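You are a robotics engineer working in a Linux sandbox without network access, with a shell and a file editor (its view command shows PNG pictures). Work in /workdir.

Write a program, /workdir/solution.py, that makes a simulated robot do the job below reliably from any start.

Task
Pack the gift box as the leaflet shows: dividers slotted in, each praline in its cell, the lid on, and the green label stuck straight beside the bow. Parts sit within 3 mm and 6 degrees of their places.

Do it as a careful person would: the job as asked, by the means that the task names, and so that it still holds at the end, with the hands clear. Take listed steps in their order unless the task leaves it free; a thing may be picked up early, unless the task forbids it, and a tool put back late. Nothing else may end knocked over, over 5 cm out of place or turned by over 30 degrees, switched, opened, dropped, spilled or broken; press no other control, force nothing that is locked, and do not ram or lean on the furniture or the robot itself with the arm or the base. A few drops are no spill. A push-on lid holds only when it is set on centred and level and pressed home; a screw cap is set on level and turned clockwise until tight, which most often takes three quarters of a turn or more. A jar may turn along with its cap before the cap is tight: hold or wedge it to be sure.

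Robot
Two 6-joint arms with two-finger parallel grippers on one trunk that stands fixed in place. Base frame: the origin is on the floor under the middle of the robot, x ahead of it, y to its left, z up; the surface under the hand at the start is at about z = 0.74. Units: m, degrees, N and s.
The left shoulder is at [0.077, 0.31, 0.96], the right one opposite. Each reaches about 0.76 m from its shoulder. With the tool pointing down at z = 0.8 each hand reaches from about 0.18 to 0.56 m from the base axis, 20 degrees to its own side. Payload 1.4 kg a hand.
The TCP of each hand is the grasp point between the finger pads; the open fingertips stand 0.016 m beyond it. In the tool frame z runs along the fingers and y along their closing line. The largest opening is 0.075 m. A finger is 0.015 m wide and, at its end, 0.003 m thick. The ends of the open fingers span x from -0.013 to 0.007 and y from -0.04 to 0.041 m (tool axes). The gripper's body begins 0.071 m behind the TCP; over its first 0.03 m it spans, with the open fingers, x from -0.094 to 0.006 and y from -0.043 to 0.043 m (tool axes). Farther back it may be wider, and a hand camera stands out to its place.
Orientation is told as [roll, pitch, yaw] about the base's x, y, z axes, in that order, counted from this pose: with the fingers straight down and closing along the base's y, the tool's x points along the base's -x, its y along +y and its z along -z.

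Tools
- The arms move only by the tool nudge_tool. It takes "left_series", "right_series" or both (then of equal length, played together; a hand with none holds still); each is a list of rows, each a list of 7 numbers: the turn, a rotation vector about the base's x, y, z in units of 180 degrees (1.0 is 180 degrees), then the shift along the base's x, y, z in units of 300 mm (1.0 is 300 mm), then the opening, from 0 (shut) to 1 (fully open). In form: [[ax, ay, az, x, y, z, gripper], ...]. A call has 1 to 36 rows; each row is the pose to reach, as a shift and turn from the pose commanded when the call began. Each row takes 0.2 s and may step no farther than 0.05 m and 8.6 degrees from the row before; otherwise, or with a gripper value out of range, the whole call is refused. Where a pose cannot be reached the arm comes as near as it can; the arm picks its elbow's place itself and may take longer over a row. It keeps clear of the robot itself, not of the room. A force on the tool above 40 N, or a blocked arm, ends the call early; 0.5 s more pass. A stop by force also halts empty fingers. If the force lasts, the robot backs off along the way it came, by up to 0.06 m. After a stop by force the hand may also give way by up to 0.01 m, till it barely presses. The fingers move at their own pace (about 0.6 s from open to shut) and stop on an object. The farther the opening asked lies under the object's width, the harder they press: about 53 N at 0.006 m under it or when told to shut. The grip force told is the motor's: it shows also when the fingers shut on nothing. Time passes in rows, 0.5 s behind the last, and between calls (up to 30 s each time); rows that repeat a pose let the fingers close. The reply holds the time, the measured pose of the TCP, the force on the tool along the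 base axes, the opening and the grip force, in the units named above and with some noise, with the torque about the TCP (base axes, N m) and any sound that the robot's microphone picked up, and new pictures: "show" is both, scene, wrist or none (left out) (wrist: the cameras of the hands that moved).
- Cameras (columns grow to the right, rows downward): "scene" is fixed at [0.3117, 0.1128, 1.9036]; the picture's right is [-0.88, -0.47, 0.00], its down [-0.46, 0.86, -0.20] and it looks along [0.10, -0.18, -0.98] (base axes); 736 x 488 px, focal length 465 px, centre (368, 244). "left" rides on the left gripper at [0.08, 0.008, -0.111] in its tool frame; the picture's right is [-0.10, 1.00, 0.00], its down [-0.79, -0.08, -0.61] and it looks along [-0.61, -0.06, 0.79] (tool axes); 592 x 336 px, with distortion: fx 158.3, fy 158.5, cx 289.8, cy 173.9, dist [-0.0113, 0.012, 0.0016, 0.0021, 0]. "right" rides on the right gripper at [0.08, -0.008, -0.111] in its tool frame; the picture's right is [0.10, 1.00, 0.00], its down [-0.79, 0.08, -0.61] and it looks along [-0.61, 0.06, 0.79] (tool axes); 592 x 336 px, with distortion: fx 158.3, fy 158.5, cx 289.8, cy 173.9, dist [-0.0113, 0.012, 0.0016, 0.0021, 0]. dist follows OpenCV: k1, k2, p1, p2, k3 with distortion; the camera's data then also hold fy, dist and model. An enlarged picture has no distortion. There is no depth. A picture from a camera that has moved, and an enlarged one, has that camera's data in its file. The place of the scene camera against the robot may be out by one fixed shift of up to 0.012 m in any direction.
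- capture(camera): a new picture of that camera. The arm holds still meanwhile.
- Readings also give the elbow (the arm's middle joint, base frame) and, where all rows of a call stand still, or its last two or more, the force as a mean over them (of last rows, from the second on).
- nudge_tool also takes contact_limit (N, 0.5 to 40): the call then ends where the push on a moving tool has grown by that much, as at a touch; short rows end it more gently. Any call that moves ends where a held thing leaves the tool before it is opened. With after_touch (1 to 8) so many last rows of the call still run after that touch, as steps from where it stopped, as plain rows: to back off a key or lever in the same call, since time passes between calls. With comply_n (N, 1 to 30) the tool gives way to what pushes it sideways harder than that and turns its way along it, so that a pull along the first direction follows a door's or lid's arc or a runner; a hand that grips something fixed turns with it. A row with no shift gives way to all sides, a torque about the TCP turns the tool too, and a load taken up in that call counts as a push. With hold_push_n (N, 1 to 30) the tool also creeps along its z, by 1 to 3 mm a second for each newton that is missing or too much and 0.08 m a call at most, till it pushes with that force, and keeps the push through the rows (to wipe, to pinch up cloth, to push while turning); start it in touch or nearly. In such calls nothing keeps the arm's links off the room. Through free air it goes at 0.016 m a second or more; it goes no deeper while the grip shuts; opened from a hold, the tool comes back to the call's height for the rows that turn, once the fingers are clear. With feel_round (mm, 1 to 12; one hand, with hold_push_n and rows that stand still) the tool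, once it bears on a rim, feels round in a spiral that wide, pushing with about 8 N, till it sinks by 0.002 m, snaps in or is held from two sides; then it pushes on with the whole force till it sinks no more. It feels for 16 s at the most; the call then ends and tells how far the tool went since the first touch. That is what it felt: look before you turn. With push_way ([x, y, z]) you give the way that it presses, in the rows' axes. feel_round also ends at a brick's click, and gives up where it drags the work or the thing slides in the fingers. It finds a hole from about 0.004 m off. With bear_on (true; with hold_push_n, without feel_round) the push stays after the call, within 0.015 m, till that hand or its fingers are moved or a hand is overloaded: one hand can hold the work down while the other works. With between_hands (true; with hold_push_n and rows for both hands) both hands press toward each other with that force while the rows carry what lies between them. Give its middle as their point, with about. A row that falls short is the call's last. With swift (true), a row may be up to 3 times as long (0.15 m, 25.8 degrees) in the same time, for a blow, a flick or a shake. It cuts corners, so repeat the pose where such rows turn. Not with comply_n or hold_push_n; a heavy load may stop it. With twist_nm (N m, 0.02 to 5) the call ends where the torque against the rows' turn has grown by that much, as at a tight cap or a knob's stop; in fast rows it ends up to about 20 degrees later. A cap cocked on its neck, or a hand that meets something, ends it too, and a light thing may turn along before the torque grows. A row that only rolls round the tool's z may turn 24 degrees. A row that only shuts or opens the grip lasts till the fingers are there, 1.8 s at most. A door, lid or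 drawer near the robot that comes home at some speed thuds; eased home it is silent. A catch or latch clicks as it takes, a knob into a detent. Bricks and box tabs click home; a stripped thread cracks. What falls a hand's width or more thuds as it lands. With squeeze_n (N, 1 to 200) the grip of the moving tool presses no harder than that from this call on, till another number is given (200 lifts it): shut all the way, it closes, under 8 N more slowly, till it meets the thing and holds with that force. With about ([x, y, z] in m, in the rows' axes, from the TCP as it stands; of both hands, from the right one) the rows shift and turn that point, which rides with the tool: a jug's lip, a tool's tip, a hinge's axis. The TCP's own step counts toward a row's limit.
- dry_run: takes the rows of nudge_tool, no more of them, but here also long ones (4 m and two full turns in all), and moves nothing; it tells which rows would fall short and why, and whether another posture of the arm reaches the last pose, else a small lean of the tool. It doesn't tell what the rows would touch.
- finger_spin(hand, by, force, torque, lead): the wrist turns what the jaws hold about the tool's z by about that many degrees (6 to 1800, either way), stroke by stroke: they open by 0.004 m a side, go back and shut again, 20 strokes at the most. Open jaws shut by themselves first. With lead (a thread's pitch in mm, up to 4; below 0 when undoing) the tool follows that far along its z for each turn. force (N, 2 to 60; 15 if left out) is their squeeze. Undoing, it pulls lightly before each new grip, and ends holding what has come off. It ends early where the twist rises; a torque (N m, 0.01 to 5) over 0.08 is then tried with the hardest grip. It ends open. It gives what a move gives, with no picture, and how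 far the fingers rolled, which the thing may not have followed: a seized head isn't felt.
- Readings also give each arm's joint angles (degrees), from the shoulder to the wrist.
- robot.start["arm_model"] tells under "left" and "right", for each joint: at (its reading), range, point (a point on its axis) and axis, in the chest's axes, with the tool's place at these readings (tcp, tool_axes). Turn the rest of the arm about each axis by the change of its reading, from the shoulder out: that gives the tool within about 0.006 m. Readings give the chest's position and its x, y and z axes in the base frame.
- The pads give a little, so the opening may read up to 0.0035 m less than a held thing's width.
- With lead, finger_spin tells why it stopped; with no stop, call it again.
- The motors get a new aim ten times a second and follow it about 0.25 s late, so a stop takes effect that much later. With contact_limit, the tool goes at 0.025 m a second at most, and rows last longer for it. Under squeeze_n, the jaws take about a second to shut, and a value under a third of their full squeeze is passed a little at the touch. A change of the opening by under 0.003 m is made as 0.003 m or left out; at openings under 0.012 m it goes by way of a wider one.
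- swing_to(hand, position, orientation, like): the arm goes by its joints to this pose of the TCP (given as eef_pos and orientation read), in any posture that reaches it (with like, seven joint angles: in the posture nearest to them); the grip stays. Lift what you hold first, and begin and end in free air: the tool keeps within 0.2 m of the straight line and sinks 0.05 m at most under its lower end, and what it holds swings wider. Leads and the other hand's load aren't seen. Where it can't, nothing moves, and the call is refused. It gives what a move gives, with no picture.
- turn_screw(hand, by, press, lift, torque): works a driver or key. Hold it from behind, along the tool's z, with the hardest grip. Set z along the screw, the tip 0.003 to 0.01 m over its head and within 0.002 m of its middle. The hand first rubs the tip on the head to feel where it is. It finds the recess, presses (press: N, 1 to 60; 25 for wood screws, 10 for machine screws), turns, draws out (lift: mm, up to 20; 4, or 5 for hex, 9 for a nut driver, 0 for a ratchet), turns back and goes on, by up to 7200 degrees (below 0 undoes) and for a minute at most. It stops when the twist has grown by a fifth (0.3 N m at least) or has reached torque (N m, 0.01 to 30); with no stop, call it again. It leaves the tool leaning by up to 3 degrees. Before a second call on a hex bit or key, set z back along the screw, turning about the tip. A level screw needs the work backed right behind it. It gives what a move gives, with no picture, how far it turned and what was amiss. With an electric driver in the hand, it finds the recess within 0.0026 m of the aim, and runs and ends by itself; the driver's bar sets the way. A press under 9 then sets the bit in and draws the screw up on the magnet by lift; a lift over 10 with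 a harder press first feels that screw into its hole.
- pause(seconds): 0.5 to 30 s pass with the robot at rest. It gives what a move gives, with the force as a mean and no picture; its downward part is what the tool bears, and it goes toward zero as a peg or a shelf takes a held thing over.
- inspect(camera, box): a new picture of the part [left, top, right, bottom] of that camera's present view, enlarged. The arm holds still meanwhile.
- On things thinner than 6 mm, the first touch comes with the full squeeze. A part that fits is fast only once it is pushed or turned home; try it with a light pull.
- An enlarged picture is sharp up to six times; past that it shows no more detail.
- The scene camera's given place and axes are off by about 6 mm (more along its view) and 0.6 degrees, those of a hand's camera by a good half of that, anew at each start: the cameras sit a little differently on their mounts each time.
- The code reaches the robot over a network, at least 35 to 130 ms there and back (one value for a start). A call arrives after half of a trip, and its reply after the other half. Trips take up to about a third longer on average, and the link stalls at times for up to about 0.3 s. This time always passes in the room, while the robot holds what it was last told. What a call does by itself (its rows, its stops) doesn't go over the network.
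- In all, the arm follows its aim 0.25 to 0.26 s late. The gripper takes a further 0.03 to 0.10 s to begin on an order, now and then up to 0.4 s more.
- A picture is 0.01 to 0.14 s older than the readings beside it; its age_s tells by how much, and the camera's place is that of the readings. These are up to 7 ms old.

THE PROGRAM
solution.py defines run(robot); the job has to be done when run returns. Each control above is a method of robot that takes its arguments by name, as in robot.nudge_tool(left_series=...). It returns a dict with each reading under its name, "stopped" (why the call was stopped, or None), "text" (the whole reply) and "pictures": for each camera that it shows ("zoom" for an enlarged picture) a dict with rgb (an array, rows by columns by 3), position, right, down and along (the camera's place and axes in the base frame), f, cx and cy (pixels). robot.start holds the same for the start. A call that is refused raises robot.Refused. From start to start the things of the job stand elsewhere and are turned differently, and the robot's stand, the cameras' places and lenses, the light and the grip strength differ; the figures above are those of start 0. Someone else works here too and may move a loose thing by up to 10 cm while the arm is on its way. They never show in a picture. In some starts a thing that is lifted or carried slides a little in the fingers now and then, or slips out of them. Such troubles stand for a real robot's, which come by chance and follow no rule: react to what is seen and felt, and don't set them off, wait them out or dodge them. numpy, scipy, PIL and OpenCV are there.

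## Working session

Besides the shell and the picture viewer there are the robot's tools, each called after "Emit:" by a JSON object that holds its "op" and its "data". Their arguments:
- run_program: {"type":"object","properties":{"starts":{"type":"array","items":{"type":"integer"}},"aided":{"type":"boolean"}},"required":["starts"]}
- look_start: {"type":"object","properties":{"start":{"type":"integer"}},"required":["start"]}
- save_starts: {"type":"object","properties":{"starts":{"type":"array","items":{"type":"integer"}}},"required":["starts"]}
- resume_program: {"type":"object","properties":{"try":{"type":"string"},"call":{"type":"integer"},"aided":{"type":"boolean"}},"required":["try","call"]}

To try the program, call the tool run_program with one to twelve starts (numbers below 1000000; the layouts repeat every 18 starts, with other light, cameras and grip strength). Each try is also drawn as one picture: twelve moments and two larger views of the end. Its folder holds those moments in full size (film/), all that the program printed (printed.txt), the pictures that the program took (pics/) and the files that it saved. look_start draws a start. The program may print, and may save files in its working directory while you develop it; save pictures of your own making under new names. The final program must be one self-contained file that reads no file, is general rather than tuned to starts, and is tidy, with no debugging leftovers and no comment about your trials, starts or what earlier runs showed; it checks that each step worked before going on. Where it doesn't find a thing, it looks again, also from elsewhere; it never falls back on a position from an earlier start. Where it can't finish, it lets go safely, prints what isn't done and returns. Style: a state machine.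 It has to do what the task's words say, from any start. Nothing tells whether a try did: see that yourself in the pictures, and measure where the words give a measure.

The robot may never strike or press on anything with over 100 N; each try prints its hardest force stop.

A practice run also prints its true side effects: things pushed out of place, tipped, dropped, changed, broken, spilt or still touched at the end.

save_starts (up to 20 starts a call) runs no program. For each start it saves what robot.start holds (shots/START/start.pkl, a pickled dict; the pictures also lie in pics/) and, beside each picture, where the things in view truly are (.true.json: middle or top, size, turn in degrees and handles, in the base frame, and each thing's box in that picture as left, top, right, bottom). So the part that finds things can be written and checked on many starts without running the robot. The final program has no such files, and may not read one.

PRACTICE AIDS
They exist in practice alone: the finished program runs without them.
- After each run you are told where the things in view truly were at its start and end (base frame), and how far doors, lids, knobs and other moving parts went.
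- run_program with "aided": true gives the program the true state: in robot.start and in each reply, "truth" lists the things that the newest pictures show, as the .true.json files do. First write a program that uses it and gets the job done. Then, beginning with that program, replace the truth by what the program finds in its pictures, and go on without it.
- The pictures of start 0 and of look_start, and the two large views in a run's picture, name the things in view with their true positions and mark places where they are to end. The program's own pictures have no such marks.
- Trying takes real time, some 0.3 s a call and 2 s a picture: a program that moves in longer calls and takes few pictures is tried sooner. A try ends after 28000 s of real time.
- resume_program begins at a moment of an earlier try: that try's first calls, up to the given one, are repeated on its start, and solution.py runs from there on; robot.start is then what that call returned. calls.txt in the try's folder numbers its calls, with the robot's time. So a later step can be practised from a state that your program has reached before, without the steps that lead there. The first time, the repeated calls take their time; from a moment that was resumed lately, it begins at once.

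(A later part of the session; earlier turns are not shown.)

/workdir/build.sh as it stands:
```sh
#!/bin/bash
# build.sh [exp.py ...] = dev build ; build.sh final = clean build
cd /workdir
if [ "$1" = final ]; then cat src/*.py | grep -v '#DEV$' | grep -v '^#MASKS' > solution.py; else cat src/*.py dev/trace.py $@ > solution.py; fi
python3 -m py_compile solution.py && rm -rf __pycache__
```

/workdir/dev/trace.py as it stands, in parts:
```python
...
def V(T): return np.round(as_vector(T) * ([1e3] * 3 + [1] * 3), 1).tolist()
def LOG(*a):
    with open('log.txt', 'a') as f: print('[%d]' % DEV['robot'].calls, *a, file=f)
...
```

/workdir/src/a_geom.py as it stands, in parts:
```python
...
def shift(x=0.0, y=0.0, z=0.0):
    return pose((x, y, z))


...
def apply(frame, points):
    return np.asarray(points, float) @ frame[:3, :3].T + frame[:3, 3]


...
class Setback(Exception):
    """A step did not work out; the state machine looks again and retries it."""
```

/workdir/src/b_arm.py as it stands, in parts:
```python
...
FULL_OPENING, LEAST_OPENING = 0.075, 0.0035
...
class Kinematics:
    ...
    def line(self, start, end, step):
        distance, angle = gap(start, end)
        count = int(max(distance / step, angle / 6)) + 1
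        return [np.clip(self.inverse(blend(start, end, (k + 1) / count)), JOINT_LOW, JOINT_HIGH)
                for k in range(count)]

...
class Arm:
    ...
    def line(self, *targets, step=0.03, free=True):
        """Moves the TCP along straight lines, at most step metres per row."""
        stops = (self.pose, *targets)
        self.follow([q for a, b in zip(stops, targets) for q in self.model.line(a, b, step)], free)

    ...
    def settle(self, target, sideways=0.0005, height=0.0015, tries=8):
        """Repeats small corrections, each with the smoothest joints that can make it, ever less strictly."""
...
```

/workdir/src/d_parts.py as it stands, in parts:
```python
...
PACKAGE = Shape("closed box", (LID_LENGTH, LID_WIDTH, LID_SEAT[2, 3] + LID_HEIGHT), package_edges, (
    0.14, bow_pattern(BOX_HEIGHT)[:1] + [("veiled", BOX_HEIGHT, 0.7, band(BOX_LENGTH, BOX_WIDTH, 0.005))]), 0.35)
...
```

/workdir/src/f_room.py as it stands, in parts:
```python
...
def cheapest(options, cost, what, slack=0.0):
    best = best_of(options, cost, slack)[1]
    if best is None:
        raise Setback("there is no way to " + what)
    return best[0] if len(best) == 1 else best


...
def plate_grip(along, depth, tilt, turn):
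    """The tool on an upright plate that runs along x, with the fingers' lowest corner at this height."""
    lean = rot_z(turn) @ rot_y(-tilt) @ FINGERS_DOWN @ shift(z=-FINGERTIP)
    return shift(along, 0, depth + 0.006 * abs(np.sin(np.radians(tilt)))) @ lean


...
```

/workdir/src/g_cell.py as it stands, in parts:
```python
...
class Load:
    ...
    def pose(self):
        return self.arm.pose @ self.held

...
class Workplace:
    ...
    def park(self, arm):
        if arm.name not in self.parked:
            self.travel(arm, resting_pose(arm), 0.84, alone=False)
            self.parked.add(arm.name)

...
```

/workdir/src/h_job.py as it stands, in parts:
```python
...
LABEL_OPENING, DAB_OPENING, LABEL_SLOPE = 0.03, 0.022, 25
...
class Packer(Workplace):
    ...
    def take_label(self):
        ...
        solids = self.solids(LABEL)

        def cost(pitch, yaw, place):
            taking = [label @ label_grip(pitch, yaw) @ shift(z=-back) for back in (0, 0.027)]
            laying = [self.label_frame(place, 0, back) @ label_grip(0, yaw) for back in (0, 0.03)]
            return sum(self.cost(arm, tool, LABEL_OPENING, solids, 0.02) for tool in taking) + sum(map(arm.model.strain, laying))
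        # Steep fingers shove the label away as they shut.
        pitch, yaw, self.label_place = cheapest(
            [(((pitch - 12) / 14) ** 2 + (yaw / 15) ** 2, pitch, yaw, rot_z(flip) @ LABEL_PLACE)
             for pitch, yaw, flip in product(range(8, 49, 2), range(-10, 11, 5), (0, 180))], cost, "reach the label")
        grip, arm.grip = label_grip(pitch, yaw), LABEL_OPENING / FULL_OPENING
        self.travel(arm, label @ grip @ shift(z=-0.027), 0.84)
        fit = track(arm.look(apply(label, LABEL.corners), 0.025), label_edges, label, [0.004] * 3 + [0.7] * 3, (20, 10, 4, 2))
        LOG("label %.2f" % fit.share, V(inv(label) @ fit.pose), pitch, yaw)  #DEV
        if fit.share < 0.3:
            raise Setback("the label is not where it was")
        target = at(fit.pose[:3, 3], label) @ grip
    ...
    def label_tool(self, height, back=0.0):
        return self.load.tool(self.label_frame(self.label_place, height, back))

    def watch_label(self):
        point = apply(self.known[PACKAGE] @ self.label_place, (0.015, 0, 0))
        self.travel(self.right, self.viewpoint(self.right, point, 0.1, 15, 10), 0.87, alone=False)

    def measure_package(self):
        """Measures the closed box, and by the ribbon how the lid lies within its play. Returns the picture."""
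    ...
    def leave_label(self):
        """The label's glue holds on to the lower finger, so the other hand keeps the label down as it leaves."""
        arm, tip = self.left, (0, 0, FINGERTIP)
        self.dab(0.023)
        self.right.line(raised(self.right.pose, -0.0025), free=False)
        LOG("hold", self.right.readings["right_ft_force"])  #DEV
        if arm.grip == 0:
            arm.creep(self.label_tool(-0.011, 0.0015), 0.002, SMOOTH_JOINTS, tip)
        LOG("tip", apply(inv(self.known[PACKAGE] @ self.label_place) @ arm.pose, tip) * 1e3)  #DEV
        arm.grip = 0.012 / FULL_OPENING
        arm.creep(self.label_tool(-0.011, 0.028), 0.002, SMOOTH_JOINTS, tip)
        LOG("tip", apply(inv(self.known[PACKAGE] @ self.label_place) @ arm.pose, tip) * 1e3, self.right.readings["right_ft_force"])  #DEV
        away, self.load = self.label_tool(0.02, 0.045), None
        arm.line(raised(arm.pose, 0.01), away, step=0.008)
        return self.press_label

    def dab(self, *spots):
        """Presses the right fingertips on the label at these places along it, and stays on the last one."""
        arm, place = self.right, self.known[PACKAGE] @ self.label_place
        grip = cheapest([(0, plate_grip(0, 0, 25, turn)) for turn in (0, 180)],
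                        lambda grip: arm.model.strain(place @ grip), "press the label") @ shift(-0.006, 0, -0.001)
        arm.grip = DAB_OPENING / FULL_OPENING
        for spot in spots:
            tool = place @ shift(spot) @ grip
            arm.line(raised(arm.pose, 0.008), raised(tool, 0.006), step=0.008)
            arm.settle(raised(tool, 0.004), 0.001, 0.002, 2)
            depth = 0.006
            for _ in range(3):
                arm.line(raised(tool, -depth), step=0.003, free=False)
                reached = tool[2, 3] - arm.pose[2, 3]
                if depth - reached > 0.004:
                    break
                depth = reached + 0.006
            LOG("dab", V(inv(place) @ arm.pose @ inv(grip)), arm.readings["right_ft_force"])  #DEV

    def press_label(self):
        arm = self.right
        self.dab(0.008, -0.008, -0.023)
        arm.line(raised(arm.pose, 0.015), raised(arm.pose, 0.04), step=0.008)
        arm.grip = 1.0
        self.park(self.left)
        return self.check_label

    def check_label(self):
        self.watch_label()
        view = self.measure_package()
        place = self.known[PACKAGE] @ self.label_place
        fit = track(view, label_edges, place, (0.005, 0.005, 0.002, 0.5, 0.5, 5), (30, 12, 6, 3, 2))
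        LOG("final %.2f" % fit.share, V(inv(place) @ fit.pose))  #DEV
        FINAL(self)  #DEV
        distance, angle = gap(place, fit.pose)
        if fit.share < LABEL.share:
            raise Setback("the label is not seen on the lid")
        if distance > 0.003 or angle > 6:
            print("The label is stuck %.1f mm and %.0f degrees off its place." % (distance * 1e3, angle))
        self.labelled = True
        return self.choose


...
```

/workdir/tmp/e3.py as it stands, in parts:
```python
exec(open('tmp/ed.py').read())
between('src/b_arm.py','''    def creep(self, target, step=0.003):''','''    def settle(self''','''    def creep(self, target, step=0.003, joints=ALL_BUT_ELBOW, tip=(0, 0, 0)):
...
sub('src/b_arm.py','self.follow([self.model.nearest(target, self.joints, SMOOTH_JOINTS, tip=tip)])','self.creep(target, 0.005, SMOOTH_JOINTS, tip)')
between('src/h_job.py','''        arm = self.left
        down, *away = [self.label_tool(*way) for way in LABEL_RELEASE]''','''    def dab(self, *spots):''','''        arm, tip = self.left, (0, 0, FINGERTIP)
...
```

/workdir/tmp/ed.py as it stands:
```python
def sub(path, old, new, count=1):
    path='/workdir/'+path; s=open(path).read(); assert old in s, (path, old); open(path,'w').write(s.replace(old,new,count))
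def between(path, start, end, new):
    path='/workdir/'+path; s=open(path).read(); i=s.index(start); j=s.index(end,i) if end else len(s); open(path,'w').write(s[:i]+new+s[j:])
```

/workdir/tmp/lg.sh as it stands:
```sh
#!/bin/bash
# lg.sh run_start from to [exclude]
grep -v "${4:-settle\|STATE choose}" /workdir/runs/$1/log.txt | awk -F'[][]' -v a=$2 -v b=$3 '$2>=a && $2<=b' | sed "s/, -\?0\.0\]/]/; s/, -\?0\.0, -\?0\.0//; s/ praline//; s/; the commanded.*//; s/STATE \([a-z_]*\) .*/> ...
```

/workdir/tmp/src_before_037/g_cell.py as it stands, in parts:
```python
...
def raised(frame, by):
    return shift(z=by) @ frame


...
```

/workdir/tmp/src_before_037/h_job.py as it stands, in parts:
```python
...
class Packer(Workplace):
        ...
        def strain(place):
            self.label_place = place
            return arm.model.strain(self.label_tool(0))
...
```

```bash
cd /workdir; W=150 tmp/lg.sh 047_start153 147 168 "ribbon" | head -40; sed -n 148,168p runs/047_start153/calls.txt | tr '\n' ';'; ls runs/047_start153/film; tail -3 runs/047_start153/printed.txt
```

```text
[147] tip [-11.61   2.4   11.39]
[148] tip [-37.02   1.74  12.  ] [0.0, -0.2, 1.2]
[149] >press_label
[150]   settle [-0.41 -0.14 -2.18] [ 0.05  0.15 -0.08]
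[151]   settle [-0.31  0.24  0.12] [ 0.04 -0.25  0.04]
[154] dab [8.6, -0.6, -19.3, 0.1, 0.0] [-1.1, -0.6, 0.7]
[155]   settle [-0.62 -0.75 -2.1 ] [-0.13  0.21  0.04]
[156]   settle [-0.37  0.13 -1.87] [-0.01  0.02 -0.01]
[159] dab [-12.4, 2.4, -6.9, 0.3, 0.6] [-1.1, -0.5, 5.5]
[160]   settle [-0.52 -0.14 -2.41] [-0.2   0.06  0.11]
[161]   settle [0.23 0.44 0.63] [ 0.15 -0.14 -0.  ]
[163] dab [-22.3, -0.2, -6.0, -0.0, -0.1] [-2.8, -2.2, 6.9]
[165] >check_label
[167] measure closed box 0.02 [363.5, -140.5, 739.8, 0.2, -0.8, 149.8]
[167] recognise closed box 0.95 0.64 [377.7, -108.9, 740.8, -0.5, -0.9, 119.6]
[167] final 0.97 [-0.5, 0.7, -0.9, 0.1, -0.4, 0.2]
[168] >choose
[168] >finish
148 366.5 s nudge_tool;149 369.0 s nudge_tool;150 371.0 s nudge_tool;151 372.4 s nudge_tool;152 374.5 s nudge_tool;153 376.3 s nudge_tool;154 378.1 s nudge_tool;155 380.3 s nudge_tool;156 381.7 s nudge_tool;157 383.8 s nudge_tool;158 385.6 s nudge_tool;159 387.4 s nudge_tool;160 389.4 s nudge_tool;161 390.8 s nudge_tool;162 392.8 s nudge_tool;163 394.6 s nudge_tool;164 397.1 s nudge_tool;165 401.5 s nudge_tool;166 404.2 s nudge_tool;167 404.3 s inspect;168 406.5 s inspect;00_0s.png
01_27s.png
02_48s.png
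03_79s.png
04_109s.png
05_132s.png
06_180s.png
07_218s.png
08_258s.png
09_308s.png
10_362s.png
11_411s.png
The gift box is packed.
```

View /workdir/runs/047_start153/film.png

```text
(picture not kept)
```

```bash
cd /workdir; cat > tmp/e4.py <<'E'
exec(open('tmp/ed.py').read())
sub('src/h_job.py','''        self.right.line(raised(self.right.pose, -0.0025), free=False)
        LOG("hold", self.right.readings["right_ft_force"])  #DEV
''','')
sub('src/h_job.py','(((pitch - 12) / 14) ** 2 + (yaw / 15) ** 2, pitch','(((pitch - 8) / 18) ** 4 + (yaw / 8) ** 2, pitch')
between('src/h_job.py','''        away, self.load = self.label_tool(0.02, 0.045), None''','''    def check_label(self):''','''        away, self.load = self.label_tool(0.02, 0.045), None
        arm.line(raised(arm.pose, 0.01), away, step=0.008)
        self.right.line(raised(self.right.pose, 0.03), step=0.008)
        return self.press_label

    def dab(self, spot):
        """Presses the right fingertips on the label at this place along it."""
        arm, place = self.right, self.known[PACKAGE] @ self.label_place
        grip = cheapest([(0, plate_grip(0, 0, 25, turn)) for turn in (0, 180)],
                        lambda grip: arm.model.strain(place @ grip), "press the label")
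        tool, depth = place @ shift(spot) @ grip @ shift(-0.006, 0, -0.001), 0.006
        arm.grip = DAB_OPENING / FULL_OPENING
        arm.line(raised(arm.pose, 0.008), raised(tool, 0.006), step=0.008)
        arm.settle(raised(tool, 0.004), 0.001, 0.002, 2)
        while depth < 0.018:
            arm.line(raised(tool, -depth), step=0.003, free=False)
            reached = tool[2, 3] - arm.pose[2, 3]
            LOG("dab", V(inv(tool) @ arm.pose), reached, arm.readings["right_ft_force"])  #DEV
            if depth - reached > 0.005:
                return
            depth = reached + 0.0065
        raise Setback("the fingers do not meet the label")

    def press_label(self):
        self.park(self.left)
        self.watch_label()
        self.measure_package()
        for spot in (0.008, -0.008, -0.023):
            self.dab(spot)
        self.right.line(raised(self.right.pose, 0.03), step=0.008)
        return self.check_label

''')
sub('src/h_job.py','''        point = apply(self.known[PACKAGE] @ self.label_place, (0.015, 0, 0))
''','''        point, self.right.grip = apply(self.known[PACKAGE] @ self.label_place, (0.015, 0, 0)), 1.0
''')
E
python tmp/e4.py; sed -n 123,244p src/g_cell.py; sed -n 662,722p src/h_job.py
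```

```text
    def recognise(self, view, shape, area, yaw=0):
        """The fit of a thing that stands somewhere in this area, if the picture shows it."""
        score, guess = search(view, shape.pattern, area, np.arange(-90, 90, 4) + yaw)
        guess = raised(guess, DISPENSER_HEIGHT if shape is LABEL else 0)
        fit = track(view, shape.edges, guess, [0.015] * 3 + [4] * 3, (24, 12, 6, 3, 2))
        LOG("recognise", shape.name, "%.2f %.2f" % (score, fit.share), V(fit.pose))  #DEV
        return fit if fit.share > shape.share and score + 0.6 * fit.share > 0.82 else None

    def find(self, shape):
        """Searches the table for a thing, beginning where it was last seen."""
        last = self.known.get(shape)
        for point in ([] if last is None else [last[:2, 3]]) + list(LOOKOUTS[shape]):
            view = self.overview(self.arm_for(point), point)
            fit = self.recognise(view, shape, WORK_AREA, 0 if last is None else yaw_of(last))
            if fit:
                self.known[shape], self.missing = level(fit.pose), None
                return self.known[shape]
        raise Setback("the %s is not to be seen" % shape.name)

    def measure(self, arm, shape, view=None):
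        """Measures a known thing from where the arm is. Returns how far it is from where it was."""
        last = self.known[shape]
        view = view or arm.look(apply(last, shape.corners))
        fit = track(view, shape.edges, last, [0.005] * 3 + [1.5] * 3, (16, 8, 4, 2, 2))
        LOG("measure", shape.name, "%.2f" % fit.share, V(fit.pose))  #DEV
        if fit.share < 0.55 or gap(fit.pose, last)[0] > 0.005:
            afresh = self.recognise(view, shape, around(last[:3, 3], 0.12), yaw_of(last))
            fit = afresh if afresh and afresh.share > fit.share + 0.1 else fit
        if fit.share < shape.share:
            self.missing = shape
            raise Setback("the %s is not where it was" % shape.name)
        self.known[shape], self.missing = fit.pose, None
        return norm(apply(fit.pose, shape.corners) - apply(last, shape.corners), axis=1).max()

    def hover(self, arm, shape, target):
        """Goes to target(), a pose that depends on where a thing is, until a look shows the thing there."""
        for _ in range(5):
            self.travel(arm, target())
            if self.measure(arm, shape) < 0.008:
                return
        raise Setback("the %s keeps moving" % shape.name)

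    def approach(self, arm, shape, grip, opening):
        """Brings the open fingers to a grip on a known thing, after a last look from just above."""
        arm.grip = opening / FULL_OPENING
        self.hover(arm, shape, lambda: raised(self.known[shape] @ grip, 0.03))
        target = self.known[shape] @ grip
        arm.line(raised(target, 0.016), step=0.008)
        arm.settle(raised(target, 0.016), 0.003, 0.004, 3)
        arm.line(raised(target, 0.001), step=0.004)
        arm.settle(target, 0.001, 0.0012, 4)

    def let_go(self, arm, opening, rise=0.04):
        if self.load and not self.load.present:
            raise Setback("the hand has lost what it held")
        self.load, width = None, arm.opening
        arm.open_to(max(opening, width + LEAST_OPENING))
        LOG("opened", width, arm.opening)  #DEV
        if arm.opening < width + LEAST_OPENING / 2:
            arm.open_to(width + 2 * LEAST_OPENING)
        arm.line(raised(arm.pose, 0.015), raised(arm.pose, rise), step=0.008)

    def note_pralines(self, view, area=PRALINE_AREA):
        """Brings the list of loose pralines up to date for the part of the table in this picture."""
        def shown(point):
            pixels = view.project(cuboid(0.04, 0.04, 0.025) + point)
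            return (area[0] < point[0] - 0.01 < area[1] - 0.02 and area[2] < point[1] - 0.01 < area[3] - 0.02
                    and view.holds(pixels, 4).all() and view.sample(view.clear, pixels[None]).all())
        solids = [Solid(frame, (*shape.size[:2], 1)) for shape, frame in self.known.items() if shape in (BOX, RACK)]
        fresh = []
        for _, point, kind in sorted(((*spot, kind) for kind in KINDS for spot in kind.spots(view, area)),
                                     key=lambda spot: -spot[0]):
            if (all(solid.distance(point[None])[0] > 0.006 for solid in solids)
                    and all(norm(point - other.pose[:3, 3]) > 0.02 for other in fresh)):
                same = [old for old in self.loose if old.kind is kind and norm(point - old.pose[:3, 3]) < 0.018]
                fresh.append(same[0] if same and same[0] not in fresh else Praline(kind, pose(point)))
        self.loose = fresh + [old for old in self.loose if not shown(old.pose[:3, 3])
                              and all(gap(old.pose, new.pose)[0] > 0.022 for new in fresh)]

    def measure_praline(self, arm, praline):
        """Measures a loose praline from close by. Returns how far it is from where it was."""
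        last, kind = praline.pose, praline.kind
        view = arm.look(apply(last, cuboid(*praline.size)), 0.03)
        near = [point for _, point in kind.spots(view, around(last[:3, 3], 0.04))]
        point = min(near, key=lambda point: norm(point - last[:3, 3]), default=last[:3, 3])
        heights = last[2, 3] + np.array([0, 0.005, -0.005, 0.012, -0.012])
        fit = kind.locate(view, point, heights, yaw_of(last))
        LOG("praline", kind.name, len(near), "%.2f t%d" % (fit.share, tilt_of(fit.pose)), V(fit.pose))  #DEV
        if fit.share < 0.55:
            self.loose.remove(praline)
            self.note_pralines(self.overview(arm, last[:2, 3], 0.2))
            raise Setback("the %s praline is not where it was" % kind.name)
        praline.lay(fit.pose)
        self.loose = [other for other in self.loose if other is praline or gap(other.pose, praline.pose)[0] > 0.02]
        return gap(praline.pose, last)[0]

    def calibrate(self, arm):
        """Learns the arm's camera and joints from its own fingers and from five looks at the box."""
        side = arm.model.side
        arm.open_to(FULL_OPENING)
        self.travel(arm, at((0.36, 0.1 * side, 1.0), rot_y(-15) @ FINGERS_DOWN))
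        balance_colours(arm)
        for point in ((0.25, 0.22), (0.27, 0.36), (0.26, 0.08), (0.3, 0.48)):
            self.travel(arm, at((point[0], point[1] * side, 0.88), FINGERS_DOWN))
            if calibrate_mount(arm):
                break
        else:
            raise Setback("the fingertips are not seen clearly")
        first = BOX not in self.known
        box = self.find(BOX) if first else self.known[BOX]
        box, sightings = at((*box[:2, 3], TABLE), level(box)), []
        for tilt, turn in ((10, 0), (30, -50), (5, 55), (35, 35), (5, -35)):
            self.travel(arm, self.viewpoint(arm, box[:3, 3], 0.21, tilt, turn) @ shift(x=0.03))
            view = arm.look(apply(box, BOX.corners), 0.03)
            fit = self.recognise(view, BOX, around(box[:3, 3], 0.12), yaw_of(box))
            if fit:
                sightings.append((arm.model.inverse(view.tool) - arm.offsets, inv(view.tool) @ fit.pose, fit.covariance))
        if len(sightings) >= 4:
            box, error = calibrate_joints(arm, sightings, box, (0.03, 0.03, 5) if first else (0.003, 0.003, 0.5))
            LOG("calibrated", arm.name, arm.offsets, V(box), "%.1f" % (error * 1e3))  #DEV
            self.known[BOX], arm.calibrated = box, error < 0.004
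        if not arm.calibrated:

    def take_lid(self):
        """Takes the lid by the ends of its bow, in a way that also suits the box."""
        arm, lid, solids = self.right, self.find(LID), self.solids(LID)
        grips = [(tilt / 40, round_grip(direction, tilt, LID_HEIGHT + 0.002), rot_z(flip) @ LID_SEAT)
                 for direction, tilt, flip in product((-90, 90), range(9, 56, 3), (0, 180))]
        grip, seat = cheapest(grips, lambda grip, seat: self.cost(arm, lid @ grip, FULL_OPENING, solids)
                              + arm.model.strain(self.known[BOX] @ seat @ grip), "take the lid")
        LOG("lid grip", V(grip))  #DEV
        self.approach(arm, LID, grip, FULL_OPENING)
        pinch(arm, BOW, "bow", 25)
        self.load = Load(arm, LID, inv(arm.pose) @ self.known[LID], seat)
        arm.line(raised(arm.pose, 0.02), step=0.004, free=False)
        return self.set_lid

    def set_lid(self):
        """Hooks a far corner of the lid over the box, draws the box into line with it and lowers the rest."""
        arm, load = self.right, self.load
        ways = -np.sign(apply(inv(load.held), arm.mount[:3, 3])[1]) * np.ones(2)
        corner = np.r_[ways * (np.array(LID.size[:2]) / 2 - LID_WALL), 0]

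        def tool(draw, depth, rises=(0, 0)):
            """Millimetres: how far the corner is drawn in and lies under the rim, and the other corners over it."""
            place = np.r_[ways * (np.array(BOX.size[:2]) / 2 - draw / 1e3), BOX_HEIGHT - LID_SEAT[2, 3] - depth / 1e3]
            slopes = np.degrees(np.array(rises) / 2e3 / corner[:2])
            return load.tool(self.known[BOX] @ load.goal @ pose(place, (-slopes[1], slopes[0], 0)) @ pose(-corner))
        self.hover(arm, BOX, lambda: tool(-5, -70, (12, 12)))
        fit = track(arm.look(apply(load.pose, LID.corners), 0.015), lid_edges, load.pose, (0.002, 0.006, 0.006, 6, 1, 1))
        LOG("lid in hand %.2f" % fit.share, V(inv(load.pose) @ fit.pose))  #DEV
        if fit.share < LID.share:
            raise Setback("the lid is not seen clearly in the fingers")
        load.held = inv(arm.pose) @ fit.pose
        arm.line(tool(-5, -6, (12, 12)), step=0.01)
        arm.settle(tool(-5, -4, (12, 12)), 0.001, tries=3)
        arm.line(tool(-5, 8, (12, 12)), tool(2, 8, (12, 12)), step=0.002, free=False)
        arm.line(tool(3, 7, (0, 12)), tool(4, 6), step=0.001, free=False)
        arm.line(tool(3.5, 13), tool(3.5, 21), step=0.002, free=False)
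        seated = load.pose
        height = (inv(self.known[BOX] @ load.goal) @ seated)[2, 3]
        LOG("lid rel", V(inv(self.known[BOX] @ load.goal) @ seated), arm.readings["right_ft_force"])  #DEV
        if height > 0.0035:
            raise Setback("the lid stands %.0f mm high" % (height * 1e3))
        arm.line(load.tool(seated), free=False)
        self.known[LID], self.known[PACKAGE] = seated, seated @ inv(load.goal)
        self.let_go(arm, FULL_OPENING, 0.06)
        return self.check_lid

    def check_lid(self):
        """The ribbon must lie where a lid that is right down on the box has it."""
        view = self.right.look(apply(self.known[PACKAGE], PACKAGE.corners))
        self.measure(self.right, PACKAGE, view)
        seat = self.known[PACKAGE] @ LID_SEAT
        fit = track(view, ribbon_edges, seat, (0.003, 0.002, 0.004, 2, 0.5, 0.5))
        LOG("ribbon %.2f" % fit.share, V(inv(seat) @ fit.pose))  #DEV
        if fit.share < 0.4 or gap(seat, fit.pose)[0] > 0.004:
            self.known[BOX] = self.known.pop(PACKAGE)
            raise Setback("the lid does not sit right")
        del self.known[BOX], self.known[LID]
        self.closed = True
        return self.choose
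```

```bash
cd /workdir; ./build.sh
```

```text
(no output)
```

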